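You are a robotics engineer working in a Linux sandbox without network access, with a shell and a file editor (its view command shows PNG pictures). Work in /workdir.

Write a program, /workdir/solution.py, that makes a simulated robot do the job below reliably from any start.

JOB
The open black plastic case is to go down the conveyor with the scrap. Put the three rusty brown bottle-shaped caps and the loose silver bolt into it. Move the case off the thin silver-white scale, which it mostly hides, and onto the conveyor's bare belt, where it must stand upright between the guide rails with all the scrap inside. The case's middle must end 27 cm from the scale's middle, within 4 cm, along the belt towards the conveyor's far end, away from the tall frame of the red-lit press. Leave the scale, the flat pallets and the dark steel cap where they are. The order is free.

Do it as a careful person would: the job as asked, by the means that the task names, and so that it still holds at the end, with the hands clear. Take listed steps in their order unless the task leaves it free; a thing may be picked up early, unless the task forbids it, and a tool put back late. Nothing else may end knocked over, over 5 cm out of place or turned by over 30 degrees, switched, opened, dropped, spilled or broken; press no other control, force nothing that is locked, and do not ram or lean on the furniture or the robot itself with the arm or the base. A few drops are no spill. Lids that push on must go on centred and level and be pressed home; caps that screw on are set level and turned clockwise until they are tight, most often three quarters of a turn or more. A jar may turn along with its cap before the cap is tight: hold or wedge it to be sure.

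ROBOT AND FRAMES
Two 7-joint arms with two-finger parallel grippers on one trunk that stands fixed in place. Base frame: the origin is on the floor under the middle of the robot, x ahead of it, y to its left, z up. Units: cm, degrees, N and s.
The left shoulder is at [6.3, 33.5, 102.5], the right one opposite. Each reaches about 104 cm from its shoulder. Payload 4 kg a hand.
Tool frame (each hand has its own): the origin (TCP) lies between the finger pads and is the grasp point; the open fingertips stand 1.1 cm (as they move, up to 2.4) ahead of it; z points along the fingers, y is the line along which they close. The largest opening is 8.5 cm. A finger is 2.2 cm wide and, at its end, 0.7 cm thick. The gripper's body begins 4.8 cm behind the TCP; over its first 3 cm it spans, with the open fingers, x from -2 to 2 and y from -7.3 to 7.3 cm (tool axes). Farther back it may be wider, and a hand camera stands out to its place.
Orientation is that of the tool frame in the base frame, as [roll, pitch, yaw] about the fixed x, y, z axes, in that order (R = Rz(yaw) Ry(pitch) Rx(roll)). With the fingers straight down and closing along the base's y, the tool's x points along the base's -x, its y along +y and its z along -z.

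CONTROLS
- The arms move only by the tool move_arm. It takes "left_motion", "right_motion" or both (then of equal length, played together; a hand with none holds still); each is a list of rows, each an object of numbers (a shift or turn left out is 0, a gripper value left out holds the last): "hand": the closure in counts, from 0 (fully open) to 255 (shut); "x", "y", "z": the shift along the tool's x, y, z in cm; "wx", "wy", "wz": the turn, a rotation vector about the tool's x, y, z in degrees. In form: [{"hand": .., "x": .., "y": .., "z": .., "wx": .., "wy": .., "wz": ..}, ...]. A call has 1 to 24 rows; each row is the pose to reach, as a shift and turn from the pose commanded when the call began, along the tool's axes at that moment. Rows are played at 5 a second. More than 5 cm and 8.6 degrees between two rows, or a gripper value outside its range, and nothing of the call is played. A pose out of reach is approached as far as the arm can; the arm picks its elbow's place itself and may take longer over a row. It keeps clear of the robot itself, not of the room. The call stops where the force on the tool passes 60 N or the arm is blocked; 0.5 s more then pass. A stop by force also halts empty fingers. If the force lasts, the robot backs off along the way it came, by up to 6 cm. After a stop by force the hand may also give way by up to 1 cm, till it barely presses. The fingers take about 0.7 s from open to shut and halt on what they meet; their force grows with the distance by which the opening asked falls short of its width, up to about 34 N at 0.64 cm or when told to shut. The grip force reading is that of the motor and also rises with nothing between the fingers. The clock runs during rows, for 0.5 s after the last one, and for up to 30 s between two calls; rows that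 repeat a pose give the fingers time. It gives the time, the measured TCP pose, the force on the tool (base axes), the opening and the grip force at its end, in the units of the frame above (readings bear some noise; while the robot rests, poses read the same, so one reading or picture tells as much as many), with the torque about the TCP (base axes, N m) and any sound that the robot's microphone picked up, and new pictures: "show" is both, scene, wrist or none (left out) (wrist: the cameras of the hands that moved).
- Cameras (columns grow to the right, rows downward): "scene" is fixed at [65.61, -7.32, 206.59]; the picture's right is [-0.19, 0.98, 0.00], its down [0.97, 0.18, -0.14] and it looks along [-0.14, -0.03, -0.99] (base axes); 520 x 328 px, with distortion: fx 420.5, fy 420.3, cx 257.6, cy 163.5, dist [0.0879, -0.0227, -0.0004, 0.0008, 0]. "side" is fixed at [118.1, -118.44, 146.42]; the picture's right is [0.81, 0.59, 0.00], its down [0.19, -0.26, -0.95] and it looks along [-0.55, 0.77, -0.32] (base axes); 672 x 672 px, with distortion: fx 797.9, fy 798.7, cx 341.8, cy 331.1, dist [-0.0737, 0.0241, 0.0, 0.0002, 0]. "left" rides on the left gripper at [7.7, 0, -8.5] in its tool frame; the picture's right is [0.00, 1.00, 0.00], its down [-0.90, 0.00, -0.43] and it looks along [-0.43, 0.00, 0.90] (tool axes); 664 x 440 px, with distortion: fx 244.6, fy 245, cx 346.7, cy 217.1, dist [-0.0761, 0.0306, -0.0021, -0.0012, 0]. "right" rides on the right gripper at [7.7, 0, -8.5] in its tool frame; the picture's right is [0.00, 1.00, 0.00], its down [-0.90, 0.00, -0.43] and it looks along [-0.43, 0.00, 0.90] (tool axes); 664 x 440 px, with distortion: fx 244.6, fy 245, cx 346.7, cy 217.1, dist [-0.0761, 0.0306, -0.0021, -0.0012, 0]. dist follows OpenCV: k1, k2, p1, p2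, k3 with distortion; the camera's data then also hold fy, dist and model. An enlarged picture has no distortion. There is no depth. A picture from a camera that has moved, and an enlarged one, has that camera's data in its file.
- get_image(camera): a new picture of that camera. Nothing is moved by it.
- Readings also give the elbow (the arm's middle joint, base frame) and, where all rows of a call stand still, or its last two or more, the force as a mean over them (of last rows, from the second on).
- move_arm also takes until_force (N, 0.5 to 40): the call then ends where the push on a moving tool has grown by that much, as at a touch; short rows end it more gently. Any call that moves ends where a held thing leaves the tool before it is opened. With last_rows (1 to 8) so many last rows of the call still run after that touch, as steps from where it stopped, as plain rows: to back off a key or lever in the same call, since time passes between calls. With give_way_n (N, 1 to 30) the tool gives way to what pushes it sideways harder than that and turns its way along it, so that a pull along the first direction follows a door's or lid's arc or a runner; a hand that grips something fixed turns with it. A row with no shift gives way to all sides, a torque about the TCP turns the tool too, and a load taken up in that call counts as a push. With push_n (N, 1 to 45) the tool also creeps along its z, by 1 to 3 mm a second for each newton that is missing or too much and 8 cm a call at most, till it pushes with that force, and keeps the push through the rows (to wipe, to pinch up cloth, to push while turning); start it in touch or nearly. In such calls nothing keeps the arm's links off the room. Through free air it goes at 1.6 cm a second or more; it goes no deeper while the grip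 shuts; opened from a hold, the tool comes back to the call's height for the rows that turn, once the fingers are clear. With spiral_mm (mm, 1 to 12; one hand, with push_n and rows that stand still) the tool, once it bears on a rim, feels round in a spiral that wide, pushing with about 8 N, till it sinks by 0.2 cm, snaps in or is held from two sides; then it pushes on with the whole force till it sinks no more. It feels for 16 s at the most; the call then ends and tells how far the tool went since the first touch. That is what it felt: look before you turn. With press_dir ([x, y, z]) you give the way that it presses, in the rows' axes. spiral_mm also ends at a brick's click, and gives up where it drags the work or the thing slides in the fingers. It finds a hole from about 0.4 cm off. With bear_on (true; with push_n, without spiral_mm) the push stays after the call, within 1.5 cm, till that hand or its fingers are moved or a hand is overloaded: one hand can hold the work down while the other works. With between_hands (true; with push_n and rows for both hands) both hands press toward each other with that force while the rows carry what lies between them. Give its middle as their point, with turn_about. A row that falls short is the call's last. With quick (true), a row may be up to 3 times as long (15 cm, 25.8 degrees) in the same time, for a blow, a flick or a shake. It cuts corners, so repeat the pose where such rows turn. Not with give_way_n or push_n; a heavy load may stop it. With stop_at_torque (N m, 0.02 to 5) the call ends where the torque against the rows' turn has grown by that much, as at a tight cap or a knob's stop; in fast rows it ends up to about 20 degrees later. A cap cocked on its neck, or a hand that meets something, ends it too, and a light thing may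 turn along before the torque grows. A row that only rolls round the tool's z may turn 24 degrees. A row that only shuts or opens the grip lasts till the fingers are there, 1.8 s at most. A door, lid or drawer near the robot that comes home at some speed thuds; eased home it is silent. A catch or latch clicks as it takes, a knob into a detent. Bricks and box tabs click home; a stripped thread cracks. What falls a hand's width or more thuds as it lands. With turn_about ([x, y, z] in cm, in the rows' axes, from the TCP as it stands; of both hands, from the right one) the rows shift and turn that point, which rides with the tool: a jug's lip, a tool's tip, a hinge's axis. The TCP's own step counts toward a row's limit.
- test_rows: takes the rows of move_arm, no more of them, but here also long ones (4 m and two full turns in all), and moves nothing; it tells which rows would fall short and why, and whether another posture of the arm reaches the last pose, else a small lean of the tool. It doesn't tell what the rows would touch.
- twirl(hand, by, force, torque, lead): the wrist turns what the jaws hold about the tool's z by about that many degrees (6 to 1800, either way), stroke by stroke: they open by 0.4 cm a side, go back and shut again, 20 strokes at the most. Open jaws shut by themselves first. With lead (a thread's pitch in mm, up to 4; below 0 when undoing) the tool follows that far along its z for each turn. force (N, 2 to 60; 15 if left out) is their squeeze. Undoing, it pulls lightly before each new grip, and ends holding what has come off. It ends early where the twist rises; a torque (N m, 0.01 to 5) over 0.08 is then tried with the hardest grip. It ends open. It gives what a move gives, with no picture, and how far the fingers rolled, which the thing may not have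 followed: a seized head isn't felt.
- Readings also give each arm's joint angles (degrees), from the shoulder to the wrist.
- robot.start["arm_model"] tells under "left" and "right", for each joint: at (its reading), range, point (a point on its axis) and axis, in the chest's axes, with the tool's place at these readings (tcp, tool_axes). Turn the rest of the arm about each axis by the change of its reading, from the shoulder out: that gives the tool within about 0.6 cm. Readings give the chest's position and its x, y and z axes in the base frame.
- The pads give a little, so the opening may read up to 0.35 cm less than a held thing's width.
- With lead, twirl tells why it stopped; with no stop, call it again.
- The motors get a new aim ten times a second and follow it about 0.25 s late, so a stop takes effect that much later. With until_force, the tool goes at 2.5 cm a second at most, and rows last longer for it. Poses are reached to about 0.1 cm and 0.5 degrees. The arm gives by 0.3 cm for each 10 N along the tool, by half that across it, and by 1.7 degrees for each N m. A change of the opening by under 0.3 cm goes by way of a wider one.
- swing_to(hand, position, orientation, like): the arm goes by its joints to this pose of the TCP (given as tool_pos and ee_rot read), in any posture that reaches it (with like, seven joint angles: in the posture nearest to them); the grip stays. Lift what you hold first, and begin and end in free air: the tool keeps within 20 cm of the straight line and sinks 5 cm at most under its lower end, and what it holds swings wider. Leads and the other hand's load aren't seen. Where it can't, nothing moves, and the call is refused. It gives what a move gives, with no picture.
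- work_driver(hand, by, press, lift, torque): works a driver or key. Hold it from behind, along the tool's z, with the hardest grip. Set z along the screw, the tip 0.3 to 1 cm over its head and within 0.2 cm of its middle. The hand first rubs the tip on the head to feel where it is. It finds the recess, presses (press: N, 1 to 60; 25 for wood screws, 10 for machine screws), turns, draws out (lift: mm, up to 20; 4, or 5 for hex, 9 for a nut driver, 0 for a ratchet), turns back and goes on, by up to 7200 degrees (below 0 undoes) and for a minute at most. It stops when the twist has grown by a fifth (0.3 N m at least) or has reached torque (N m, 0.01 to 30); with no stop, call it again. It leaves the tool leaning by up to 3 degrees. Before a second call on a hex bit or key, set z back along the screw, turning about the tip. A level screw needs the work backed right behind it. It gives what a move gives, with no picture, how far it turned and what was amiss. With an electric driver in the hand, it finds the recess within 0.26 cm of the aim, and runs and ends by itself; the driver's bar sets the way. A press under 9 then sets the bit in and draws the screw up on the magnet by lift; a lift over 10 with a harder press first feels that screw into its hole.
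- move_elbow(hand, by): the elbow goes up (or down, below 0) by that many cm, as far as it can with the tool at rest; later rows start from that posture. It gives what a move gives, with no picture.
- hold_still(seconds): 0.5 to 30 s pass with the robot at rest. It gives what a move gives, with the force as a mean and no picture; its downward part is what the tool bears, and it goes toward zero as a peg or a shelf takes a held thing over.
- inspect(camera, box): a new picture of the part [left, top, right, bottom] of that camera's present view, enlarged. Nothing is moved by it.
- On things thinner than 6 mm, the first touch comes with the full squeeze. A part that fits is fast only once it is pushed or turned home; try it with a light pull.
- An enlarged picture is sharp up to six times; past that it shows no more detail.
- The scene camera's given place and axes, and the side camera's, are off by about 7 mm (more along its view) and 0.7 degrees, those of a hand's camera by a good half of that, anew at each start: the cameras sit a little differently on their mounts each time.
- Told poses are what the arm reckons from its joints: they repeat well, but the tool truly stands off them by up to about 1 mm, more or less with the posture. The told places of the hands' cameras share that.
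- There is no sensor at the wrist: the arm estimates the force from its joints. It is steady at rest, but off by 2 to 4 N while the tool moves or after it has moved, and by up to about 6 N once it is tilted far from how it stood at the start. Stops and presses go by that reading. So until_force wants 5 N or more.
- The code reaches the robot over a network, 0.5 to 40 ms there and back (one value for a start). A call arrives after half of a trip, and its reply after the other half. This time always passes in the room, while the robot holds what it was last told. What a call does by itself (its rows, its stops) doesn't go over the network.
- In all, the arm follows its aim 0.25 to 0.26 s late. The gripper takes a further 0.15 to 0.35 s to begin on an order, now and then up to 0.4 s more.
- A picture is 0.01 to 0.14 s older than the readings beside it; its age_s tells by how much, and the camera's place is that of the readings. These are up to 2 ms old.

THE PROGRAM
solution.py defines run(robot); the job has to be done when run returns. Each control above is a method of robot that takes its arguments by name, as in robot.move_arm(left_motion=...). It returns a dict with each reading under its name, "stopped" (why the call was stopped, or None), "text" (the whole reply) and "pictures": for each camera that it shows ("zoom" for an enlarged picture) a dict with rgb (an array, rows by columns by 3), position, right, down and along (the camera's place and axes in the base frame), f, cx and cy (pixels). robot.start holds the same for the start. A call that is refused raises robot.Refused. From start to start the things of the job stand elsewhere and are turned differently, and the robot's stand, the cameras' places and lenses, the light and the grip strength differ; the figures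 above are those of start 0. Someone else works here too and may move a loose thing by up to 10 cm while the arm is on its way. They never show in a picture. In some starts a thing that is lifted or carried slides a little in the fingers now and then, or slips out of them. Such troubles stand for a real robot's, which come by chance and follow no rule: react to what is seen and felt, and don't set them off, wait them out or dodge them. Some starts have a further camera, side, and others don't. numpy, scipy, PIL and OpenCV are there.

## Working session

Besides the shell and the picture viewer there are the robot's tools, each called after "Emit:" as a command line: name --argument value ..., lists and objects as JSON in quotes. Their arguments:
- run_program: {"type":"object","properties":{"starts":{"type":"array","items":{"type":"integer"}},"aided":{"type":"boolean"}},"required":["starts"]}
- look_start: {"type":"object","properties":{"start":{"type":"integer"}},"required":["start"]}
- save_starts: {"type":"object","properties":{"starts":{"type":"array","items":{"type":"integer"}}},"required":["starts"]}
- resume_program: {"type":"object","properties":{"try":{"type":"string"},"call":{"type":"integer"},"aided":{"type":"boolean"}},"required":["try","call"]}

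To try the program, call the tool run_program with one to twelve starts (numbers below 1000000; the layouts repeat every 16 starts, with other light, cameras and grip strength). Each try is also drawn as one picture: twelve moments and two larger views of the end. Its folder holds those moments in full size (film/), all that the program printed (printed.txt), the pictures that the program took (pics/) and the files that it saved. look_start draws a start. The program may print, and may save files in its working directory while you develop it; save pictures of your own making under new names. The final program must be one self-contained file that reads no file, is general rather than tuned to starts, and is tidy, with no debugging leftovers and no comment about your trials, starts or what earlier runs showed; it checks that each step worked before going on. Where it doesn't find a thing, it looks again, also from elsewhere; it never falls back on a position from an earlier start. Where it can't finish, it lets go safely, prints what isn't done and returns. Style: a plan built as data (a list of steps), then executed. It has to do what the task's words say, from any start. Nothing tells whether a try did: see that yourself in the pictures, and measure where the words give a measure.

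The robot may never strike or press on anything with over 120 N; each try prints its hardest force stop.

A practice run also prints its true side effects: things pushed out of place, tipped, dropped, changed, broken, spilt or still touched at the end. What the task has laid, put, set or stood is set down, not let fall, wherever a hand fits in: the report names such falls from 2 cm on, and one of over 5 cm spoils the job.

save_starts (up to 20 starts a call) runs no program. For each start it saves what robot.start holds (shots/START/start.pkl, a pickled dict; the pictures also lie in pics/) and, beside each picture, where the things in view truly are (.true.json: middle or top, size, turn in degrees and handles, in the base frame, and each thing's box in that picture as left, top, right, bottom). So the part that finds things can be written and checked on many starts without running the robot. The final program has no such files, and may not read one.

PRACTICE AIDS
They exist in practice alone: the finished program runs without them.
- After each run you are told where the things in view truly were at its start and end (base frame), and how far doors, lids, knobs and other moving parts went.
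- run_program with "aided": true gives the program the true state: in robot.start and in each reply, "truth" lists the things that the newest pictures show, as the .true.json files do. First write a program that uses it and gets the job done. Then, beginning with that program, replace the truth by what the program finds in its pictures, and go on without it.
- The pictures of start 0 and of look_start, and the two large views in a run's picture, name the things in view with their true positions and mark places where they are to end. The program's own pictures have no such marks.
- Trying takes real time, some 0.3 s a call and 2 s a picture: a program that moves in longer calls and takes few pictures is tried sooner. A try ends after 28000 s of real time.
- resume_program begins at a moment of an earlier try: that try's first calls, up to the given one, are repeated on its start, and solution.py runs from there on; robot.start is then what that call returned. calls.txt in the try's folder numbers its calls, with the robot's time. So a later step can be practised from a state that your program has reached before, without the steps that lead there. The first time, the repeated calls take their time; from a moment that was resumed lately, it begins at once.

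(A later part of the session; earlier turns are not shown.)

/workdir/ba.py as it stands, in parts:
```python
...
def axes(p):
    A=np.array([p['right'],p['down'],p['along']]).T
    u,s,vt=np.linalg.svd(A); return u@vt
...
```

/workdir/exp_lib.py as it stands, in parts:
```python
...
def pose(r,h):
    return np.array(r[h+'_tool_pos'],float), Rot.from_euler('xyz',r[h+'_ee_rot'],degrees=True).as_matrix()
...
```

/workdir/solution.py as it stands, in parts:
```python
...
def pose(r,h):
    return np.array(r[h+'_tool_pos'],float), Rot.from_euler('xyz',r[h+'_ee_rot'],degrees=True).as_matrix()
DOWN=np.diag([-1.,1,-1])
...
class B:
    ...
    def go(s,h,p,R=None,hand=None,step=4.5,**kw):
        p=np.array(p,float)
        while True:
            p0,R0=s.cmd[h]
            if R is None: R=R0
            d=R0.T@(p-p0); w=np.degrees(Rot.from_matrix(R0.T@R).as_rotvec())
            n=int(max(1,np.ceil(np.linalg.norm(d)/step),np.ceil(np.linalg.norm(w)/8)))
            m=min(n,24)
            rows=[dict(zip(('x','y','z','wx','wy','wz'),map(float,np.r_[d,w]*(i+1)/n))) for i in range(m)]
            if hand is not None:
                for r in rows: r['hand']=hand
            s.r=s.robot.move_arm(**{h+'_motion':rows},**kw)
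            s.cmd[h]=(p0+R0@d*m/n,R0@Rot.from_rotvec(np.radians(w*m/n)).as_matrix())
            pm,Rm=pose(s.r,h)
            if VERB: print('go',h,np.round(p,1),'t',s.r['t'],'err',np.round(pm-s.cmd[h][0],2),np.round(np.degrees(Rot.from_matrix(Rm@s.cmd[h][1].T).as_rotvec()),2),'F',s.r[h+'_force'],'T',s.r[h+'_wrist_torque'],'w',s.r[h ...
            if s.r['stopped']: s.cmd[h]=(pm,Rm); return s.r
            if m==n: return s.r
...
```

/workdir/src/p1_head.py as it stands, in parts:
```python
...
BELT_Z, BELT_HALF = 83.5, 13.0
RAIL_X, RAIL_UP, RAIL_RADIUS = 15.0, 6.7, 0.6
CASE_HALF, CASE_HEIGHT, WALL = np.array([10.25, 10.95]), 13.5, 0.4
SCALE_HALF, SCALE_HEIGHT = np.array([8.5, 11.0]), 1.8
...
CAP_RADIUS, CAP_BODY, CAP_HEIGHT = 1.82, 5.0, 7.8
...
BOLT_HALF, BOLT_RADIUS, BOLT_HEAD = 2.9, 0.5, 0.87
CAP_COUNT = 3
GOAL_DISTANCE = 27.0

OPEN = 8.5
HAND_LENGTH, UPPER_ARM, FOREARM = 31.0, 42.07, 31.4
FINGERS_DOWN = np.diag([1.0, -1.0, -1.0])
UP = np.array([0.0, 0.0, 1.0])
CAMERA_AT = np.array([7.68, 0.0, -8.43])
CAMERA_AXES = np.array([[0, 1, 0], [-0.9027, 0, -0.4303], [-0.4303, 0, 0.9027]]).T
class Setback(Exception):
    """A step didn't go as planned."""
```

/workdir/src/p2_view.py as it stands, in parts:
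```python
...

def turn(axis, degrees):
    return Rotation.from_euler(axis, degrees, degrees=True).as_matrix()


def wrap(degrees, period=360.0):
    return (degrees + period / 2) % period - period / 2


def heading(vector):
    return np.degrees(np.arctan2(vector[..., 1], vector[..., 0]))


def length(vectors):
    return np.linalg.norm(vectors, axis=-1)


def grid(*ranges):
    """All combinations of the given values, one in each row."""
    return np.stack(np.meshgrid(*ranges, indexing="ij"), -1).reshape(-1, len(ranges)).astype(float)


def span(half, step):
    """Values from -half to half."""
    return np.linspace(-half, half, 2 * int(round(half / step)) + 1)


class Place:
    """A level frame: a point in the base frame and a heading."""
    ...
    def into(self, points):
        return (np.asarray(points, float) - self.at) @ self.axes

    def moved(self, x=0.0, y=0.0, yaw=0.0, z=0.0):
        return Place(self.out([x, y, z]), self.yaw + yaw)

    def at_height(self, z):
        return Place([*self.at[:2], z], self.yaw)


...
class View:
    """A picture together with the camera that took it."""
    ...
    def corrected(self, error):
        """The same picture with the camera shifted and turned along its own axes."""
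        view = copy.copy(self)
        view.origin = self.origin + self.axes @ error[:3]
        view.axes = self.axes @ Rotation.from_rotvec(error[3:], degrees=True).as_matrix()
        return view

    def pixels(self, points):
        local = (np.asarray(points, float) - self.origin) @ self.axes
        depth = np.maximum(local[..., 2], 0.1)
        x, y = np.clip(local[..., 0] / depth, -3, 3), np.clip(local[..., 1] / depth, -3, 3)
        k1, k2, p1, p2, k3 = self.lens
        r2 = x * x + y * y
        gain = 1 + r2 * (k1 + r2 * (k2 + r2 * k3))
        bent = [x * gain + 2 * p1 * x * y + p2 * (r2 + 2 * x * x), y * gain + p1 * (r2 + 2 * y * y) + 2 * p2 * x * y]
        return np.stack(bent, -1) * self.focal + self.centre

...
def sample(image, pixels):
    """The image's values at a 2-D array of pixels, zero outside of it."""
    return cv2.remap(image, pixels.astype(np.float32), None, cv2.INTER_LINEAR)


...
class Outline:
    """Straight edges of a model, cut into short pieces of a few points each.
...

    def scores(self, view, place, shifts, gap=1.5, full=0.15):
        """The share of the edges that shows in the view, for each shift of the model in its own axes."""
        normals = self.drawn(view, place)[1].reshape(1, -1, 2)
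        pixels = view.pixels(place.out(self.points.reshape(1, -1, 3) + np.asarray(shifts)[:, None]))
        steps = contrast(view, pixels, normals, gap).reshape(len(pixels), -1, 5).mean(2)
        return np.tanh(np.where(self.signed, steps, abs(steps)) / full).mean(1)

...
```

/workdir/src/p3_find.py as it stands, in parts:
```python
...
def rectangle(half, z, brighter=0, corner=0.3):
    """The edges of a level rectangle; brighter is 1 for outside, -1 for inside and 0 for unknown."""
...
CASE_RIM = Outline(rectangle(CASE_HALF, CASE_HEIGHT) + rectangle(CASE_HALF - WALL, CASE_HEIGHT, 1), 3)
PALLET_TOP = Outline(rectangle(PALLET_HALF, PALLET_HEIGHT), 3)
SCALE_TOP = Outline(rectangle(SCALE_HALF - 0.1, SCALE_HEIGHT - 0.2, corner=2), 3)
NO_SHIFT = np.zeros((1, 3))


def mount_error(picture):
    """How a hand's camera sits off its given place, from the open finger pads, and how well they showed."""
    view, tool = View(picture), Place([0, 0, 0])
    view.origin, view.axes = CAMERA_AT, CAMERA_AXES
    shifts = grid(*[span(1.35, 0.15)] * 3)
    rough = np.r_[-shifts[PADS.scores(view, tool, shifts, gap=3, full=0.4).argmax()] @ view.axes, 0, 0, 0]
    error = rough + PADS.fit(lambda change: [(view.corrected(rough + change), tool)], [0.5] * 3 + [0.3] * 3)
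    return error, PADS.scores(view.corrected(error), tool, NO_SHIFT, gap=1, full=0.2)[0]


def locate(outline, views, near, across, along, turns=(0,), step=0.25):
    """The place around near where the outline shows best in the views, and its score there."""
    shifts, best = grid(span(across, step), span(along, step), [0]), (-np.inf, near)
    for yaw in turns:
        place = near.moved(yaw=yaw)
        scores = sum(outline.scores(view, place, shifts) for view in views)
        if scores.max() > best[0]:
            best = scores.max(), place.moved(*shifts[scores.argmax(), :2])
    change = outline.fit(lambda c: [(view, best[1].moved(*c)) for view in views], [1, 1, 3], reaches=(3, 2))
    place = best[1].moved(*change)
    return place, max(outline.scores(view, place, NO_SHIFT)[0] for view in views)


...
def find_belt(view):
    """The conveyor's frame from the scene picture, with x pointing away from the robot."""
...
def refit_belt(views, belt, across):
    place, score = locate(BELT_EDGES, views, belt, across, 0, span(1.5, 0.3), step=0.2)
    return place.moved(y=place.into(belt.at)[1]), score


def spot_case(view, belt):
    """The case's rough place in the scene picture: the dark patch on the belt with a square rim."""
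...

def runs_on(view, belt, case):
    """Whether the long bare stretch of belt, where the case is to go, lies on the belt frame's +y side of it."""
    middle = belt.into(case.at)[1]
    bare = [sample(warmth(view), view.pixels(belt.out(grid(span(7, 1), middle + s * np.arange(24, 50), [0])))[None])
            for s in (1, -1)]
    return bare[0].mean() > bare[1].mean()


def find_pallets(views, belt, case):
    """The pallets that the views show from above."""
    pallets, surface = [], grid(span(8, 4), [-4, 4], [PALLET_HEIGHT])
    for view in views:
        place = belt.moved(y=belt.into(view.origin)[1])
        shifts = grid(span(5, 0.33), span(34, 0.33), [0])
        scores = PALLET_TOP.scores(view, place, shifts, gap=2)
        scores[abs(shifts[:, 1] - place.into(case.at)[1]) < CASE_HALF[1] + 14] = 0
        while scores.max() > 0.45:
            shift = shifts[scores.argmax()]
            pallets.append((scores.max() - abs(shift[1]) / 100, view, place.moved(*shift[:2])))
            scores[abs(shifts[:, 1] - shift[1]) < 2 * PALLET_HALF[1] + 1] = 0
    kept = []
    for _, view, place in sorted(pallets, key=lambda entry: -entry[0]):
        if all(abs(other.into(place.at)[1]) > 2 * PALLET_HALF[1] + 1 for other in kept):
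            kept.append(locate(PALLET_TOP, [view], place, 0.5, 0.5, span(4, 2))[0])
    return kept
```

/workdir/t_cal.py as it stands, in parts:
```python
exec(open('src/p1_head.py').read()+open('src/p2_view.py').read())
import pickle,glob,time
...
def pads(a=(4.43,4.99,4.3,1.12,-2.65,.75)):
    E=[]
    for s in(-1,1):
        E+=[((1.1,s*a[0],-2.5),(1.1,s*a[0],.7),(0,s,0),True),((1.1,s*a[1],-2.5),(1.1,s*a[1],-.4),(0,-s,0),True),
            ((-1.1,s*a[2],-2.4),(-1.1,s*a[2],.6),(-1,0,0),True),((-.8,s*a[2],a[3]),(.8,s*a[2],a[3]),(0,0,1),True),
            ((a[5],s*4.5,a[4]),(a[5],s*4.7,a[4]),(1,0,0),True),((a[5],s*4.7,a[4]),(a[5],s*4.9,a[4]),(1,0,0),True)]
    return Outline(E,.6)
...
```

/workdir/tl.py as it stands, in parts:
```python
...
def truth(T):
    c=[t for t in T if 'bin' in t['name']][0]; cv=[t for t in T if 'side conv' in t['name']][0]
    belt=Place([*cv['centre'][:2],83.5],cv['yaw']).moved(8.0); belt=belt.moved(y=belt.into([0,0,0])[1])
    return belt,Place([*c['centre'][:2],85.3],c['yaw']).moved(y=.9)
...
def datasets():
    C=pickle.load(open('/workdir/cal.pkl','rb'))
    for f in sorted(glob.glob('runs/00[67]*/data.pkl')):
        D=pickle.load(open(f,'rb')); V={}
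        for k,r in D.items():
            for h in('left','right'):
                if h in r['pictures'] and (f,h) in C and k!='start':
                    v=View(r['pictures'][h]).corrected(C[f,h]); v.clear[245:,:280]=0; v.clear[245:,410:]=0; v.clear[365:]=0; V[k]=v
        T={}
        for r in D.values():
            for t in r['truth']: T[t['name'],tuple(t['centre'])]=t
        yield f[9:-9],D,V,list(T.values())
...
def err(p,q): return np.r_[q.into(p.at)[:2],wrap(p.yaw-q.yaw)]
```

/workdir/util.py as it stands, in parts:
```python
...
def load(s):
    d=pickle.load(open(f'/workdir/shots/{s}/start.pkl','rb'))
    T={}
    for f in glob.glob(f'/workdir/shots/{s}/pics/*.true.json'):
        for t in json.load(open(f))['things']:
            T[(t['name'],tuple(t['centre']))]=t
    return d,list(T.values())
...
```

View /workdir/v/a.png

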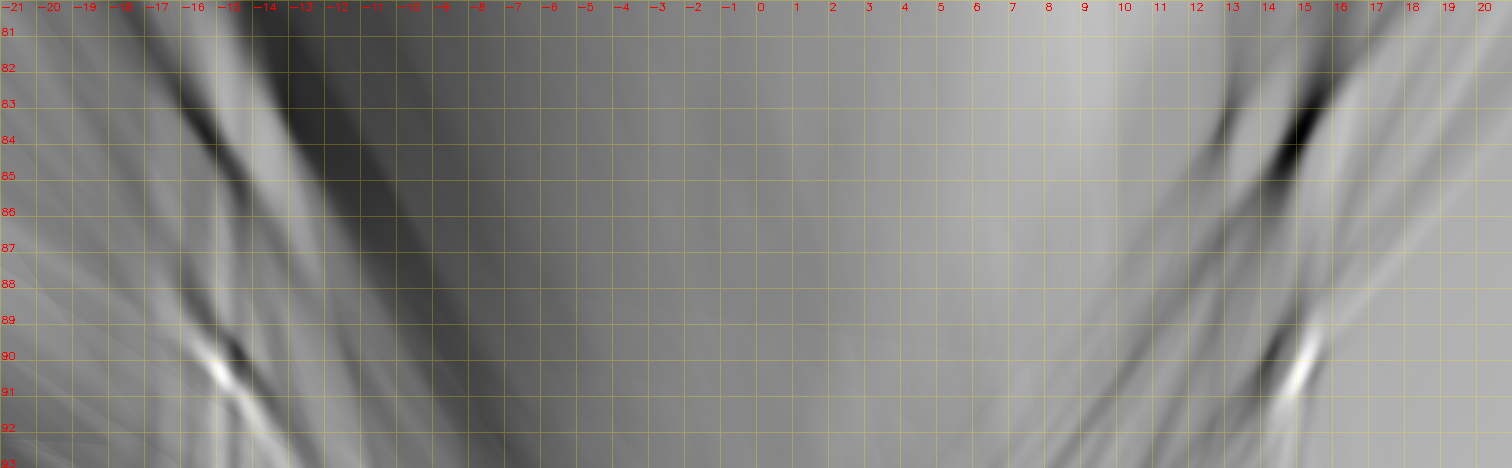

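```bash
cd /workdir; python3 - <<'E'
s=open('src/p3_find.py').read()
s=s[:s.index('def find_pallets')]+'''def find_pallets(views, world):
    """The pallets that the views show from above: lighter or bluer than the belt."""
    belt, seen = world.belt, []
    for view in views:
        view = view.masked(surfaces(view, replace(world, pallets=[])) == BELT_Z)
        place = belt.moved(y=belt.into(view.origin)[1])
        shifts = grid(span(5, 0.33), span(36, 0.33), [0])
        for shown in (view, view.blueness()):
            scores = PALLET_TOP.scores(shown, place, shifts, gap=2, full=0.25)
            scores[abs(shifts[:, 1] - place.into(world.case.at)[1]) < CASE_HALF[1] + PALLET_HALF[1]] = 0
            while scores.max() > 0.3:
                shift = shifts[scores.argmax()]
                seen.append((scores.max() - abs(shift[1]) / 150, shown, place.moved(*shift[:2])))
                scores[abs(shifts[:, 1] - shift[1]) < 2 * PALLET_HALF[1] + 1] = 0
    pallets = []
    for _, view, place in sorted(seen, key=lambda entry: -entry[0]):
        if all(abs(other.into(place.at)[1]) > 2 * PALLET_HALF[1] + 1 for other in pallets):
            pallets.append(locate(PALLET_TOP, [view], place, 0.5, 0.5, span(4, 2))[0])
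    return pallets
'''
s=s.replace("rectangle(PALLET_HALF, PALLET_HEIGHT)","rectangle(PALLET_HALF, PALLET_HEIGHT, -1)")
open('src/p4_find.py','w').write(s)
import os; os.remove('src/p3_find.py')
s=open('src/p2_view.py').read()
s=s.replace('''    def pixels(self, points):''','''    def masked(self, keep):
        view = copy.copy(self)
        view.clear = self.clear * keep
        return view

    def blueness(self):
        """The same view, with blue counting as bright and red as dark."""
        view = copy.copy(self)
        view.grey = 2 * cv2.blur(self.tone[..., 2] - self.tone[..., 0], (3, 3))
        return view

    def paint(self, image, points, value):
        """Fills the outline of a convex body, given by points, in an image of this view's size."""
        points = points[(points - self.origin) @ self.axes[:, 2] > 0.5]
        if len(points) > 2:
            cv2.fillConvexPoly(image, cv2.convexHull(np.round(self.pixels(points)).astype(np.int32)), float(value))

    def pixels(self, points):''')
open('src/p2_view.py','w').write(s)
E
cat > src/p3_world.py <<'E'


# ---------------------------------------------------------------- the model of the room and the hand

def box_points(half, low, high):
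    """Points along the level edges of an upright box."""
    steps = span(1, 0.5)
    return np.r_[grid(steps, [-1, 1], [low, high]), grid([-1, 1], steps, [low, high])] * [*half, 1]


def round_points(profile):
    """Points on an upright turned body, from its (height, radius) pairs."""
    angles = np.radians(np.arange(0, 360, 15))
    return np.array([(r * np.cos(a), r * np.sin(a), z) for z, r in profile for a in angles])


def prism_distance(sideways, z, low, high):
    """The distance from an upright body, given that from its outline."""
    upward = np.maximum(z - high, low - z)
    return np.hypot(np.maximum(sideways, 0), np.maximum(upward, 0)) + np.minimum(np.maximum(sideways, upward), 0)


def outline_distance(local, half):
    """The distance from a rectangle, negative inside it."""
    return prism_distance(abs(local[..., 0]) - half[0], local[..., 1], -half[1], half[1])


CAP_STANDING = round_points(CAP_PROFILE)
CAP_LYING = CAP_STANDING[:, [2, 0, 1]] + [-CAP_HEIGHT / 2, 0, CAP_RADIUS]
BALL = np.array([p / length(p) for p in grid(*[(-1, 0, 1)] * 3) if p.any()])


@dataclass(eq=False)
class Part:
    """A cap or the bolt. Its place is on the support under its middle; a lying part points along x."""
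    kind: str
    place: Place
    standing: bool = False

    @property
    def at(self):
        return self.place.at

    @property
    def middle(self):
        return self.at + UP * (CAP_HEIGHT / 2 if self.standing else BOLT_HEAD if self.kind == "bolt" else CAP_RADIUS)

    def balls(self):
        """Centres and radii of balls that fill the part."""
        if self.kind == "bolt":
            return self.place.out(grid(span(2.3, 1.15), [0], [BOLT_HEAD])), np.array([0.87, 0.55, 0.55, 0.55, 0.87])
        along, radii = np.array([1.82, 3.1, 4.4, 7.1]), np.array([CAP_RADIUS] * 3 + [0.75])
        local = grid([0], [0], along) if self.standing else grid(along - CAP_HEIGHT / 2, [0], [CAP_RADIUS])
        return self.place.out(local), radii

    def distance(self, points):
        x, y, z = np.moveaxis(self.place.into(points), -1, 0)
        if self.kind == "bolt":
            return prism_distance(np.hypot(y, z - BOLT_HEAD) - BOLT_HEAD, x, -BOLT_HALF, BOLT_HALF)
        out, along = (np.hypot(x, y), z) if self.standing else (np.hypot(y, z - CAP_RADIUS), x + CAP_HEIGHT / 2)
        return np.minimum(prism_distance(out - CAP_RADIUS, along, 0, CAP_BODY + 0.6),
                          prism_distance(out - 0.8, along, 0, CAP_HEIGHT))


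@dataclass
class World:
    """What is known of the belt: loose is the scrap outside the case, stowed the scrap in it."""
    belt: Place
    case: Place
    scale: Place = None
    pallets: list = field(default_factory=list)
    loose: list = field(default_factory=list)
    stowed: list = field(default_factory=list)
    others: list = field(default_factory=list)

    def slabs(self):
        scale = [(self.scale, SCALE_HALF, SCALE_HEIGHT)] if self.scale else []
        return scale + [(pallet, PALLET_HALF, PALLET_HEIGHT) for pallet in self.pallets]

    def in_case(self, point):
        return outline_distance(self.case.into(point), CASE_HALF) < 0

    def support(self, point):
        """The height of the surface under a point."""
        if self.in_case(point):
            return self.case.at[2] + WALL
        return BELT_Z + max([0] + [top for place, half, top in self.slabs() if outline_distance(place.into(point), half) < 0])

    def without(self, part):
        return replace(self, loose=[p for p in self.loose if p is not part], stowed=[p for p in self.stowed if p is not part])

    def with_case_at(self, case):
        """The same world with the case and its contents elsewhere."""
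        stowed = [replace(p, place=Place(case.out(self.case.into(p.at)), p.place.yaw + case.yaw - self.case.yaw))
                  for p in self.stowed]
        return replace(self, case=case, stowed=stowed)

    def case_distance(self, points):
        local = self.case.into(points)
        walls = abs(outline_distance(local, CASE_HALF) + WALL / 2) - WALL / 2
        handle = outline_distance(local + [0, CASE_HALF[1] + 0.9, 0], (5, 0.9))
        return np.minimum(prism_distance(walls, local[..., 2], 0, CASE_HEIGHT), prism_distance(handle, local[..., 2], 10.4, 12.4))

    def distance(self, points, above=BELT_Z, case=True):
        """The distance from everything that rises over the given height."""
        x, _, z = np.moveaxis(self.belt.into(points), -1, 0)
        gaps = [np.hypot(abs(x) - RAIL_X, z - RAIL_UP) - RAIL_RADIUS]
        gaps += [self.case_distance(points)] if case else []
        corners = points.reshape(-1, 3)[:, :2].min(0), points.reshape(-1, 3)[:, :2].max(0)

        def near(place, reach):
            return length(np.clip(place.at[:2], *corners) - place.at[:2]) < reach

        for place, half, top in self.slabs():
            if near(place, 20):
                local = place.into(points)
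                if BELT_Z + top > above + 0.5:
                    gaps.append(prism_distance(outline_distance(local, half), local[..., 2], 0, top))
                if place is not self.scale:
                    gaps.append(prism_distance(length(local[..., :2]) - PIN_RADIUS, local[..., 2], 0, PIN_HEIGHT))
        gaps += [part.distance(points) for part in self.loose + self.stowed + self.others if near(part.place, 12)]
        return np.min(gaps, 0)


def fingertip(opening):
    """How far the fingertips stand ahead of the TCP."""
    return np.sqrt(5.7 ** 2 - (opening / 2 - 0.55) ** 2) - 3.27


def hand_balls(opening):
    """Centres in the tool frame and radii of balls that fill the hand and wrist."""
    y, tip = opening / 2, fingertip(opening)
    knuckle, elbow = np.array([y + 2.35, tip - 4.9]), np.array([5.25 + 0.1 * opening, -6.2 - 0.3 * opening])
    quarter = [(0.73, y + 0.37, tip - 0.37, 0.4), (0.9, y + 0.95, tip - 4.5, 0.9), (1.05, y / 2 + 1.1, tip / 2 - 6.1, 0.9)]
    quarter += [(0.45, y + 0.68, tip - back, 0.7) for back in (1.2, 2.2, 3.2)]
    quarter += [(0.6, *(knuckle + share * (elbow - knuckle)), 0.95) for share in (0, 0.33, 0.67, 1)]
    quarter += [(2.7, 1.1, -11, 1.05), (1.1, 2.7, -11, 1.05)]
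    half = [(sx * x, *rest) for x, *rest in quarter for sx in (-1, 1)]
    half += [(0, 0.8, -6.8, 2.05), (0, 2.3, -8.4, 2.05), (-4.5, 0.9, -8.9, 1.15), (-4.5, 0.9, -10.9, 1.15), (6.3, 3, -14.9, 1.6)]
    balls = [(x, sy * y, z, r) for x, y, z, r in half for sy in (-1, 1)]
    balls += [(8.2, 0, -9.8, 1.95), (5.3, 0, -11.6, 1), (6.3, 0, -14.9, 1.6), (0, 0, -31, 5)]
    balls = np.array(balls + [(0, 0, z, 3.9) for z in (-13.2, -16, -19.5, -23, -26.5)])
    return balls[:, :3], balls[:, 3]


def surfaces(view, world):
    """For each pixel the height of the plain surface that the model shows there, or zero."""
    levels, belt = np.zeros(view.grey.shape, np.float32), world.belt
    stretches = [belt.moved(y=belt.into(view.origin)[1] + y) for y in span(96, 12)]
    for stretch in stretches:
        view.paint(levels, stretch.out(box_points((BELT_HALF - 0.3, 6), 0, 0)), BELT_Z)
    for place, half, top in world.slabs():
        view.paint(levels, place.out(box_points(half + 0.4, 0, top)), 0)
        view.paint(levels, place.out(box_points(half - 0.7, top, top)), BELT_Z + top)
    if world.scale:
        display = world.scale.moved(y=SCALE_HALF[1] - 2)
        view.paint(levels, display.out(box_points((SCALE_HALF[0], 2.4), SCALE_HEIGHT, SCALE_HEIGHT)), 0)
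    for pallet in world.pallets:
        view.paint(levels, pallet.out(round_points([(z, PIN_RADIUS + 0.7) for z in (PALLET_HEIGHT, PIN_HEIGHT)])), 0)
    for stretch in stretches:
        for x in (-RAIL_X, RAIL_X):
            view.paint(levels, stretch.moved(x).out(box_points((0.85, 6), RAIL_UP - 0.5, RAIL_UP + 0.5)), 0)
    case, mouth, floor = world.case, np.zeros_like(levels), np.zeros_like(levels)
    view.paint(levels, case.out(box_points(CASE_HALF + 0.3, 0, CASE_HEIGHT)), 0)
    view.paint(levels, case.moved(y=-CASE_HALF[1] - 0.9).out(box_points((5.2, 1.2), 10.4, 12.4)), 0)
    view.paint(mouth, case.out(box_points(CASE_HALF - WALL - 0.3, CASE_HEIGHT, CASE_HEIGHT)), 1)
    view.paint(floor, case.out(box_points(CASE_HALF - WALL, WALL, WALL)), 1)
    levels[mouth * floor > 0] = case.at[2] + WALL
    return levels * (view.clear > 0)
E
cat > src/p5_parts.py <<'E'


# ---------------------------------------------------------------- finding the scrap

COMPASS = round_points([(0, 1)])[:, :2]


def rust(view):
    red, green, blue = np.moveaxis(view.tone, 2, 0)
    return (red - green > 0.2) & (red - blue > 0.27)


def olive(view):
    red, green, blue = np.moveaxis(view.tone, 2, 0)
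    return (green - blue > 0.1) & (green - red > 0) & (view.grey < np.log(120))


def blobs(mask):
    """The outlines of a mask's patches."""
    mask = cv2.morphologyEx(mask.astype(np.uint8), cv2.MORPH_OPEN, np.ones((3, 3), np.uint8))
    mask = cv2.morphologyEx(mask, cv2.MORPH_CLOSE, np.ones((3, 3), np.uint8))
    outlines = cv2.findContours(mask, cv2.RETR_EXTERNAL, cv2.CHAIN_APPROX_NONE)[0]
    return [outline[:, 0].astype(float) for outline in outlines if cv2.contourArea(outline) > 25]


def fit_cap(view, world, blob, shown):
    """The standing or lying cap whose silhouette fits the blob best, its misfit in cm and its hidden share."""
    reach = blob @ COMPASS.T
    extent = reach.max(0) + 0.2
    cut = sample(shown, (blob[reach.argmax(0)] + 3 * COMPASS)[None])[0] < 0.5
    centre, fits = (blob.min(0) + blob.max(0)) / 2, []
    for standing, shape, height in ((True, CAP_STANDING, CAP_HEIGHT / 2), (False, CAP_LYING, CAP_RADIUS)):
        for level in {world.support(view.points(centre, BELT_Z + up + height)[0]) for up in (-1, 1, 3)}:
            flat = view.points(blob, level + height)[:, :2]
            middle, yaw = flat.mean(0), heading(np.linalg.eigh(np.cov(flat.T))[1][:, 1])
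            per_pixel = (np.r_[middle, level + height] - view.origin) @ view.axes[:, 2] / view.focal[0]

            def misses(pose):
                drawn = view.pixels(Place([pose[0], pose[1], level], pose[2]).out(shape))
                over = ((drawn @ COMPASS.T).max(0) - extent) * per_pixel
                return np.where(cut & (over > 0), 0.05 * over, over)

            for start in (0,) if standing else (yaw, yaw + 180):
                fit = least_squares(misses, [*middle, start], loss="soft_l1", f_scale=0.1, x_scale=[1, 1, 20], max_nfev=12)
                cap = Part("cap", Place([*fit.x[:2], level], fit.x[2]), standing)
                fits.append((abs(fit.fun).mean() + 0.03 * abs(world.support(cap.at) - level) + 0.02 * (not standing), cap))
    misfit, cap = min(fits, key=lambda entry: entry[0])
    return cap, misfit, cut.mean()


def find_caps(views, world, colour=rust):
    """The caps on the conveyor outside the case, the most surely seen first."""
    seen = []
    for view in views:
        shown = view.clear.copy()
        view.paint(shown, world.case.out(box_points(CASE_HALF, 0, CASE_HEIGHT)), 0)
        mouth = np.zeros_like(shown)
        view.paint(mouth, world.case.out(box_points(CASE_HALF, CASE_HEIGHT, CASE_HEIGHT)), 1)
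        for blob in blobs(colour(view) & (view.clear > 0) & (mouth == 0)):
            rough = view.points(blob.mean(0), BELT_Z + 4)[0]
            slant = length((rough - view.origin)[:2]) / (view.origin[2] - rough[2])
            if abs(world.belt.into(rough)[0]) < RAIL_X + 3 and slant < 1.3:
                cap, misfit, hidden = fit_cap(view, world, blob, shown)
                if misfit < 0.4 and hidden < 0.7 and not world.in_case(cap.at):
                    seen.append((misfit + 0.5 * hidden + 0.2 * slant + length(rough - view.origin) / 300, cap, view, blob))
    caps = []
    for _, cap, view, blob in sorted(seen, key=lambda entry: entry[0]):
        if all(length(cap.at - other.at) > 3.3 and other.distance(view.points(blob.mean(0), other.middle[2]))[0] > 1.2
               for other in caps):
            caps.append(cap)
    return caps


def bolt_marks(yaw, cell):
    """Kernels that average over three stretches of a bolt, over both its flanks and beyond both its ends."""
    steps = span(5, cell)
    x, y, _ = np.moveaxis(Place([0, 0, 0], yaw).into(grid(steps, steps, [0])).reshape(len(steps), -1, 3), 2, 0)
    bars = ((-1.95, 0, 0.95, 0.45), (0, 0, 1, 0.45), (1.95, 0, 0.95, 0.45),
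            (0, -1.6, 2.9, 0.4), (0, 1.6, 2.9, 0.4), (-3.9, 0, 0.6, 0.5), (3.9, 0, 0.6, 0.5))
    marks = [np.clip((hx - abs(x - cx)) / cell + 0.5, 0, 1) * np.clip((hy - abs(y - cy)) / cell + 0.5, 0, 1)
             for cx, cy, hx, hy in bars]
    return [(mark / mark.sum()).astype(np.float32) for mark in marks]


def best_bolt(view, levels, level, area, half, cell=0.2):
    """The most bolt-like streak on one level within a rectangle, and its score from 0 to 1."""
    xs, ys = span(half[0], cell), span(half[1], cell)
    points = area.at_height(level + BOLT_HEAD).out(grid(xs, ys, [0])).reshape(len(xs), -1, 3)
    pixels = view.pixels(points)
    valid = sample((levels == level).astype(np.float32), pixels) > 0.99
    if valid.sum() < 200:
        return 0.0, None
    grey = np.clip((sample(view.grey, pixels) - 2.45) * 80, 0, 255).astype(np.uint8)
    grey = grey[tuple(ndimage.distance_transform_edt(~valid, return_distances=False, return_indices=True))]
    odd = (grey.astype(np.float32) - cv2.medianBlur(grey, 21)) / 80
    odd = np.tanh(np.maximum(abs(odd) - 0.03, 0) / 0.25) * valid
    best = (0.0, None)
    for yaw in range(0, 180, 6):
        means = [cv2.filter2D(odd, -1, mark, borderType=cv2.BORDER_CONSTANT) for mark in bolt_marks(yaw, cell)]
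        scores = (np.min(means[:3], 0) + np.mean(means[:3], 0) - np.sum(means[3:5], 0) - np.max(means[5:], 0)) / 2
        if scores.max() > best[0]:
            spot = points.reshape(-1, 3)[scores.argmax()]
            best = float(scores.max()), Part("bolt", Place([*spot[:2], level], area.yaw + yaw))
    return best


def find_bolt(views, world, area=None, half=(BELT_HALF + 1, 32)):
    """The bolt on any plain surface within a rectangle (or else under each camera), or None."""
    seen = []
    for view in views:
        levels = surfaces(view, world)
        levels[cv2.dilate((rust(view) | olive(view)).astype(np.uint8), np.ones((5, 5), np.uint8)) > 0] = 0
        place = area or world.belt.moved(y=world.belt.into(view.origin)[1])
        seen += [best_bolt(view, levels, level, place, half) for level in np.unique(levels) if level]
    return sorted(seen, key=lambda entry: -entry[0])
E
cat > t_fix.py <<'E'
from tl import *
for n,D,V,T in datasets():
    B,C=truth(T); t=time.time()
    sv=[V['survey_left'],V['survey_right'],V['case']]
    b,s=refit_belt(sv,B.moved(1.7,0,.8),3.5)
    w=World(b,C,C.moved(y=2).at_height(83.5))
    w.pallets=P=find_pallets(sv[:2],w); t1=time.time()-t; t=time.time()
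    print(n,'pal',*sorted([err(p,C).round(1) for p in P],key=lambda e:e[1]))
    tc=np.array([t_['centre'] for t_ in T if 'rusty' in t_['name']]); tb=[t_ for t_ in T if 'bolt' in t_['name']][0]
    def ce(c): d=c.middle-tc; return str(d[length(d).argmin()].round(2))+('' if c.standing else 'L')
    caps=find_caps(sv,w); t2=time.time()-t; t=time.time()
    print('   caps',*map(ce,caps),'steel',[err(c.place,C)[:2].round(1).tolist() for c in find_caps(sv,w,olive)],'near',*[ce(find_caps([V[k]],w)[0]) for k in V if k[:-1]=='hover' and k[-1]!='3'])
    t=time.time(); S=find_bolt(sv,w); t3=time.time()-t
    def be(S):
        g=[(round(s,2),*(p.at-tb['centre'])[:2].round(1).tolist(),round(wrap(p.place.yaw-tb['yaw'],180))) for s,p in S if p and length(p.middle-tb['centre'])<2]
        return g,round(max([0]+[s for s,p in S if p and length(p.middle-tb['centre'])>=2]),2)
    print('   bolt',*be(S),'near',*be(find_bolt([V[k] for k in('hover3','near3') if k in V],w,Place(tb['centre']),(14,14))),np.array([t1,t2,t3]))
E
python3 t_fix.py
```

```text
start3 pal
   caps [-0.13 -0.02  0.  ] [ 0.22  1.38 -2.  ] [ 0.11 -0.21  0.  ] steel [] near [ 0.   -0.14  0.  ] [-0.43 -0.16 -2.  ] [-0.15  0.    0.  ]
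   bolt [] 0.63 near [] 0.26 [0.42 0.09 3.05]
start8 pal [-0.9 60.7  1.3]
   caps [0.34 0.22 0.  ] [0.41 0.09 0.  ] [ 0.17 -0.12  0.  ] steel [] near [ 0.19 -0.02  0.  ] [-0.02 -0.    0.  ] [0.09 0.07 0.  ]
   bolt [(0.53, 0.5, 0.3, 2)] 0.58 near [(0.81, 0.2, 0.0, 4)] 0 [0.35 0.08 3.58]
start14 pal
   caps [ 0.25 -0.17  0.  ] [ 0.42  1.22 -2.  ] steel [] near [ 0.08 -0.14  0.  ] [-0.44  0.01 -2.  ] [-0.12  0.11  0.  ]
   bolt [] 0.56 near [(0.65, -0.4, 0.0, 2)] 0 [0.34 0.04 2.88]
start15 pal [-1.  60.9  1.6]
   caps [-0.04 -0.07  0.  ] [-0.11 -0.05  0.  ] steel [] near [-0.34  0.05  0.  ] [0.01 0.1  0.  ] [-0.02  0.13  0.  ]
   bolt [(0.68, -0.3, -0.2, -2)] 0.58 near [(0.84, 0.0, 0.0, -3), (0.8, 0.0, 0.0, 3)] 0.18 [0.35 0.04 3.58]
start16 pal [ 0.5 60.9  1.2]
   caps [0.08 0.08 0.  ] [-0.06 -0.08  0.  ] steel [] near [-0.15 -0.04  0.  ] [-0.03  0.05  0.  ] [-0.02  0.07  0.  ]
   bolt [] 0.62 near [(0.88, 0.0, 0.0, -2), (0.81, 0.0, 0.0, -2)] 0.36 [0.38 0.06 3.52]
start17 pal [-1.  60.8  1.5]
   caps [0.2 0.  0. ] [ 0.31 -0.    0.  ] steel [] near [0.07 0.04 0.  ] [0.08 0.02 0.  ] [ 0.08 -0.    0.  ]
   bolt [] 0.65 near [(0.71, 0.0, -0.2, 2)] 0 [0.38 0.06 3.55]
start20 pal [-1.2 60.7  1.6]
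   caps [ 0.05 -0.3   0.  ] [ 0.04 -0.15  0.  ] [-0.23 -0.14  0.  ] steel [] near [-0.08 -0.07  0.  ] [-0.01 -0.03  0.  ] [-0.02 -0.02  0.  ]
   bolt [(0.48, -0.0, -0.4, -1)] 0.63 near [(0.7, -0.2, 0.0, -2), (0.68, 0.0, 0.0, -2)] 0 [0.32 0.07 3.59]
start21 pal [-0.8 60.9  1.5]
   caps [0.25 0.02 0.  ] [ 0.13 -0.17  0.  ] steel [] near [ 0.03 -0.02  0.  ] [0.06 0.02 0.  ] [0.15 0.02 0.  ]
   bolt [] 0.66 near [(0.67, 0.0, 0.0, -3)] 0 [0.36 0.05 3.62]
start22 pal [-1.  60.8  1.6]
   caps [ 0.22 -0.01  0.  ] [ 0.01 -0.11  0.  ] steel [] near [-0.11 -0.02  0.  ] [ 0.   -0.04  0.  ] [-0.01  0.01  0.  ]
   bolt [(0.25, 0.2, 1.0, 8)] 0.59 near [(0.63, 0.0, -0.2, 1), (0.6, 0.0, -0.2, 1)] 0 [0.35 0.06 3.63]
start23 pal
   caps [ 0.49  1.45 -2.  ] [-0.15  0.15  0.  ] [-0.26 -0.03  0.  ] steel [] near [-0.25  0.16  0.  ] [-0.44  0.07 -2.  ] [-0.12  0.14  0.  ]
   bolt [(0.49, -0.1, -0.5, 15)] 0.59 near [(0.87, 0.0, 0.2, 2), (0.8, -0.2, 0.4, 2)] 0 [0.41 0.07 2.97]
start26 pal
   caps [ 0.13 -0.08  0.  ] [ 0.52  1.48 -2.  ] [0.23 0.1  0.  ] steel [] near [-0.04 -0.04  0.  ] [-0.38 -0.04 -2.  ] [-0.04  0.02  0.  ]
   bolt [] 0.68 near [(0.81, 0.2, 0.0, 1), (0.76, 0.0, 0.0, 7)] 0 [0.33 0.08 2.95]
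start27 pal [ 0.9 61.1  1.5]
   caps [-0.1   0.25  0.  ] [-0.09 -0.13  0.  ] steel [] near [-0.17  0.04  0.  ] [-0.2   0.05  0.  ] [-0.11  0.13  0.  ]
   bolt [(0.49, -0.4, 0.1, 3)] 0.61 near [(0.67, 0.0, 0.2, 2), (0.62, 0.0, 0.0, 2)] 0 [0.36 0.05 3.59]
start29 pal [-1.3 60.8  1.4]
   caps [-0.02 -0.07  0.  ] [-0.05  0.12  0.  ] [-0.18 -0.2   0.  ] steel [] near [-0.06 -0.01  0.  ] [-0.06  0.02  0.  ] [-0.06  0.08  0.  ]
   bolt [(0.57, -0.4, -0.1, 3)] 0.59 near [(0.62, -0.2, 0.0, 2), (0.62, -0.2, 0.2, -4)] 0 [0.36 0.07 3.6 ]
start9 pal [-1.  60.8  1.7]
   caps [ 0.22 -0.11  0.  ] [ 0.11 -0.16  0.  ] [ 0.03 -0.04  0.  ] steel [] near [-0.03 -0.11  0.  ] [ 0.08 -0.04  0.  ] [ 0.04 -0.05  0.  ]
   bolt [] 0.6 near [(0.67, 0.0, -0.4, 1)] 0 [0.34 0.07 3.47]
```

```bash
cd /workdir; df -h . | tail -1; python3 - <<'E'
s=open('src/p5_parts.py').read()
s=s[:s.index('def find_caps')]+'''def mouth_of(view, case):
    """The pixels that look into the case."""
    mouth = np.zeros_like(view.clear)
    view.paint(mouth, case.out(box_points(CASE_HALF, CASE_HEIGHT, CASE_HEIGHT)), 1)
    return mouth > 0


def find_caps(views, world, colour=rust):
    """The caps on the conveyor outside the case, the most surely seen first."""
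    seen = []
    for view in views:
        shown = view.clear.copy()
        view.paint(shown, world.case.out(box_points(CASE_HALF, 0, CASE_HEIGHT)), 0)
        view.paint(shown, world.case.out(HANDLE), 0)
        for blob in blobs(colour(view) & (view.clear > 0) & ~mouth_of(view, world.case)):
            rough = view.points(blob.mean(0), BELT_Z + 4)[0]
            slant = length((rough - view.origin)[:2]) / (view.origin[2] - rough[2])
            if abs(world.belt.into(rough)[0]) < RAIL_X + 3 and slant < 1.3:
                cap, misfit, hidden = fit_cap(view, world, blob, shown)
                if misfit < 0.35 and hidden < 0.6 and not world.in_case(cap.at):
                    seen.append((misfit + 0.5 * hidden + 0.2 * slant + length(rough - view.origin) / 300, cap, view, blob))
    caps = []
    for _, cap, view, blob in sorted(seen, key=lambda entry: entry[0]):
        ray = np.concatenate([view.points(blob.mean(0), BELT_Z + up) for up in range(1, 10)])
        if all(length(cap.at - other.at) > 3.3 and other.distance(ray).min() > 0.5 for other in caps):
            caps.append(cap)
    return caps


def find_stowed_caps(view, world):
    """The caps in the case: those that still stand where they were put, and any others."""
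    rusty = rust(view) & mouth_of(view, world.case)
    shown, caps = view.clear * mouth_of(view, world.case), []
    for cap in (part for part in world.stowed if part.kind == "cap"):
        shape, drawn = cap.place.out(CAP_STANDING if cap.standing else CAP_LYING), np.zeros_like(shown)
        view.paint(drawn, shape, 1)
        covered = rusty[(drawn * view.clear > 0) & mouth_of(view, world.case)]
        if covered.size < 0.3 * drawn.sum() or covered.mean() > 0.6:
            caps.append(cap)
            view.paint(shown, (shape[:, None] + 0.5 * BALL).reshape(-1, 3), 0)
    for blob in blobs(rusty & (shown > 0)):
        flat = view.points(blob, world.case.at[2] + 3)[:, :2].astype(np.float32)
        if cv2.contourArea(flat) > 5:
            caps.append(fit_cap(view, world, blob, shown, {world.case.at[2] + WALL})[0])
    return caps[:CAP_COUNT]


def bolt_marks(yaw):
    """Kernels that average over three stretches of a bolt, over both its flanks and beyond both its ends."""
    x, y, _ = Place([0, 0, 0], yaw).into(grid(span(5, CELL), span(5, CELL), [0])).T
    bars = ((-1.95, 0, 0.95, 0.45), (0, 0, 1, 0.45), (1.95, 0, 0.95, 0.45),
            (0, -1.6, 2.9, 0.4), (0, 1.6, 2.9, 0.4), (-3.8, 0, 0.7, 0.5), (3.8, 0, 0.7, 0.5))
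    marks = [np.clip((hx - abs(x - cx)) / CELL + 0.5, 0, 1) * np.clip((hy - abs(y - cy)) / CELL + 0.5, 0, 1)
             for cx, cy, hx, hy in bars]
    return [mark / mark.sum() for mark in marks]


BOLT_YAWS = np.arange(0, 180, 4)
BOLT_MARKS = np.array([bolt_marks(yaw) for yaw in BOLT_YAWS], np.float32)


def best_streak(view, levels, level, area, half):
    """The most bolt-like streak on one level within a rectangle, as a score from 0 to 1 and a bolt."""
    xs, ys = span(half[0], CELL), span(half[1], CELL)
    points = area.at_height(level + BOLT_HEAD).out(grid(xs, ys, [0])).reshape(len(xs), -1, 3)
    pixels = view.pixels(points)
    valid = sample((levels == level).astype(np.float32), pixels) > 0.99
    if valid.sum() < 200:
        return 0.0, None
    grey = np.clip((sample(view.grey, pixels) - 2.45) * 80, 0, 255).astype(np.uint8)
    nearest = tuple(ndimage.distance_transform_edt(~valid, return_distances=False, return_indices=True))
    smooth = cv2.blur(grey * valid.astype(np.float32), (21, 21)) / (cv2.blur(valid.astype(np.float32), (21, 21)) + 1e-6)
    ground = cv2.medianBlur(np.where(valid, grey, smooth[nearest]).astype(np.uint8), 21)
    odd = (grey.astype(np.float32) - ground) / 80
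    odd = np.tanh(np.maximum(np.maximum(odd, -0.6 * odd) - 0.03, 0) / 0.25) * valid
    likely = cv2.blur(odd, (5, 5)) > 0.25
    if not likely.any():
        return 0.0, None
    size = len(span(5, CELL))
    patches = np.lib.stride_tricks.sliding_window_view(np.pad(odd, size // 2), (size, size))[likely]
    means = np.tensordot(BOLT_MARKS, patches.reshape(len(patches), -1), (2, 1)).swapaxes(0, 1)
    scores = (means[:3].min(0) + means[:3].mean(0) - means[3:5].sum(0) - means[5:].max(0)) / 2
    yaw, spot = np.unravel_index(scores.argmax(), scores.shape)
    return float(scores.max()), Part("bolt", Place([*points[likely][spot, :2], level], area.yaw + BOLT_YAWS[yaw]))


def bolt_sightings(views, world, area=None, half=(BELT_HALF + 1, 28)):
    """Bolt-like streaks on the plain surfaces within a rectangle (or else under each camera), the best first."""
    seen = []
    for view in views:
        levels = surfaces(view, world)
        levels[cv2.dilate(rust(view).astype(np.uint8), np.ones((5, 5), np.uint8)) > 0] = 0
        place = area or world.belt.moved(y=world.belt.into(view.origin)[1])
        seen += [best_streak(view, levels, level, place, half) for level in np.unique(levels) if level]
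    return sorted((entry for entry in seen if entry[1]), key=lambda entry: -entry[0])


def find_bolt(*where):
    return next((bolt for score, bolt in bolt_sightings(*where) if score > 0.3), None)
'''
s=s.replace("COMPASS = round_points([(0, 1)])[:, :2]\n","COMPASS = round_points([(0, 1)])[:, :2]\nCELL = 0.2\n")
s=s.replace("def fit_cap(view, world, blob, shown):","def fit_cap(view, world, blob, shown, levels=None):").replace("for level in {world","for level in levels or {world")
open('src/p5_parts.py','w').write(s)
s=open('src/p3_world.py').read()
s=s.replace("case.moved(y=-CASE_HALF[1] - 0.9).out(box_points((5.2, 1.2), 10.4, 12.4))","case.out(HANDLE)")
s=s.replace("BALL = ","HANDLE = box_points((5.2, 1.2), 10.4, 12.4) - [0, CASE_HALF[1] + 0.9, 0]\nBALL = ")
s=s.replace("    for stretch in stretches:\n        for x in","    for other in world.others:\n        view.paint(levels, other.place.out(CAP_STANDING * [1.4, 1.4, 1.05]), 0)\n    for stretch in stretches:\n        for x in")
open('src/p3_world.py','w').write(s)
s=open('src/p4_find.py').read()
a=s.index('def runs_on'); b=s.index('def find_pallets'); s=s[:a]+s[b:]
s=s.replace("NO_SHIFT = ","""SCALE_END = Outline([((-7, SCALE_HALF[1] - 0.1, 1.4), (7, SCALE_HALF[1] - 0.1, 1.4), (0, -1, 0), True)]
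                    + [((s * 7.3, 10.8, 1.5), (s * 8.4, 9.6, 1.5), (0, -1, 0), True) for s in (-1, 1)], 1.5)
NO_SHIFT = """)
s=s.replace("    return place, max(outline.scores(view, place, NO_SHIFT)[0] for view in views)","    return place, max(outline.scores(view, place, NO_SHIFT)[0] / max(outline.in_sight(view, place), 0.4) for view in views)")
open('src/p4_find.py','w').write(s)
s=open('src/p2_view.py').read()
s=s.replace('''    def scores(self, view''','''    def in_sight(self, view, place):
        return sample(view.clear, view.pixels(place.out(self.points))).mean()

    def scores(self, view''')
s=s.replace('''def turn(axis, degrees):
    return Rotation.from_euler(axis, degrees, degrees=True).as_matrix()


''','')
open('src/p2_view.py','w').write(s)
E
cat > src/p6_arm.py <<'E'


# ---------------------------------------------------------------- the arms
# A pose is (x, y, z, spin, pitch, roll). With no pitch and roll the fingers point down and the camera
# stands out towards the heading spin; pitch leans the fingers towards the camera's side.

def tool_axes(poses):
    return Rotation.from_euler("ZYX", np.asarray(poses)[..., 3:] * [1, -1, 1], degrees=True).as_matrix() @ FINGERS_DOWN


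def as_pose(at, axes):
    return np.concatenate([at, Rotation.from_matrix(axes @ FINGERS_DOWN).as_euler("ZYX", degrees=True) * [1, -1, 1]], -1)


def raised(poses, by):
    return poses + np.array([0, 0, by, 0, 0, 0])


def at_least(pose, z):
    return raised(pose, max(0, z - pose[2]))


def carried(poses, points):
    """Points of the tool frame in the base frame, for one pose or many."""
    return points @ np.swapaxes(tool_axes(poses), -1, -2) + poses[..., None, :3]


class Arm:
    def __init__(self, robot, side):
        self.robot, self.side, self.reading = robot, side, robot.start
        self.outward = 1 if side == "left" else -1
        joints = np.array(robot.start["arm_model"][side]["point"]) + robot.start["chest position"]
        self.shoulder = np.array([*joints[0, :2], joints[1, 2]])
        self.rest = np.array([*(self.shoulder + [49, 16 * self.outward, 13]), 18 * self.outward, 20, 0])
        self.camera_error = np.zeros(6)

    @property
    def pose(self):
        axes = Rotation.from_euler("xyz", self.reading[self.side + "_ee_rot"], degrees=True).as_matrix()
        return as_pose(np.array(self.reading[self.side + "_tool_pos"], float), axes)

    @property
    def opening(self):
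        return float(np.clip(self.reading[self.side + "_grip_width"], 0, OPEN))

    def strain(self, poses):
        """Roughly in cm, how far poses lie outside what the arm reaches with its elbow up and ahead."""
        axes = tool_axes(poses)
        wrist = poses[..., :3] - HAND_LENGTH * axes[..., 2] - self.shoulder
        reach, level = length(wrist), length(wrist[..., :2])
        rise = np.arctan2(wrist[..., 2], level) + np.arccos(np.clip(
            (UPPER_ARM ** 2 + reach ** 2 - FOREARM ** 2) / (2 * UPPER_ARM * reach), -1, 1))
        elbow = UPPER_ARM * (wrist * [1, 1, 0] * (np.cos(rise) / level)[..., None] + UP * np.sin(rise)[..., None])
        forearm = (wrist - elbow) / length(wrist - elbow)[..., None]
        hinge = np.cross(forearm, axes[..., 2])
        bend = np.degrees(np.arccos(np.clip((forearm * axes[..., 2]).sum(-1), -1, 1)))
        twist = np.degrees(np.arctan2((hinge * axes[..., 0]).sum(-1), -(hinge * axes[..., 1]).sum(-1)))
        around = wrap(poses[..., 3] - heading(poses[..., :3] - self.shoulder))
        return np.max([reach - (UPPER_ARM + FOREARM - 1.7), FOREARM + 4 - length(wrist - UPPER_ARM * UP),
                       (bend - 112) / 4, (20 - bend) / 4, (np.maximum(abs(twist), abs(around)) - 145) / 6], 0)

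    def eased(self, poses):
        """The poses, leaned to or from the shoulder just as far as it takes to reach them."""
        poses, leans = poses.copy(), np.array(sorted(np.arange(-35, 55, 0.5), key=abs))
        for index in np.flatnonzero(self.strain(poses) > 0):
            pose = poses[index]
            hinge = np.cross(pose[:3] - self.shoulder, UP)
            turns = Rotation.from_rotvec(leans[:, None] * hinge / length(hinge), degrees=True).as_matrix()
            options = as_pose(np.tile(pose[:3], (len(leans), 1)), turns @ tool_axes(pose))
            poses[index] = options[np.maximum(self.strain(options), 0).argmin()]
        return poses

    def route(self, corners, step):
        """Poses along the corners, a row apart; the wrist always turns the way that its joint allows."""
        corners = np.array(corners, float)
        bearing = heading(corners[:, :3] - self.shoulder)
        corners[:, 3] = bearing + wrap(corners[:, 3] - bearing)
        legs = [np.linspace(a, b, 2 + int(8 * max(length(b[:3] - a[:3]) / step, length(b[3:] - a[3:]) / 7)))
                for a, b in zip(corners, corners[1:])]
        poses = [corners[0]]
        for leg in legs:
            leg = np.r_[[poses[-1]], self.eased(leg[1:])]
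            leg[:, 3] = np.unwrap(leg[:, 3], period=360)
            moves = np.diff(leg, axis=0)
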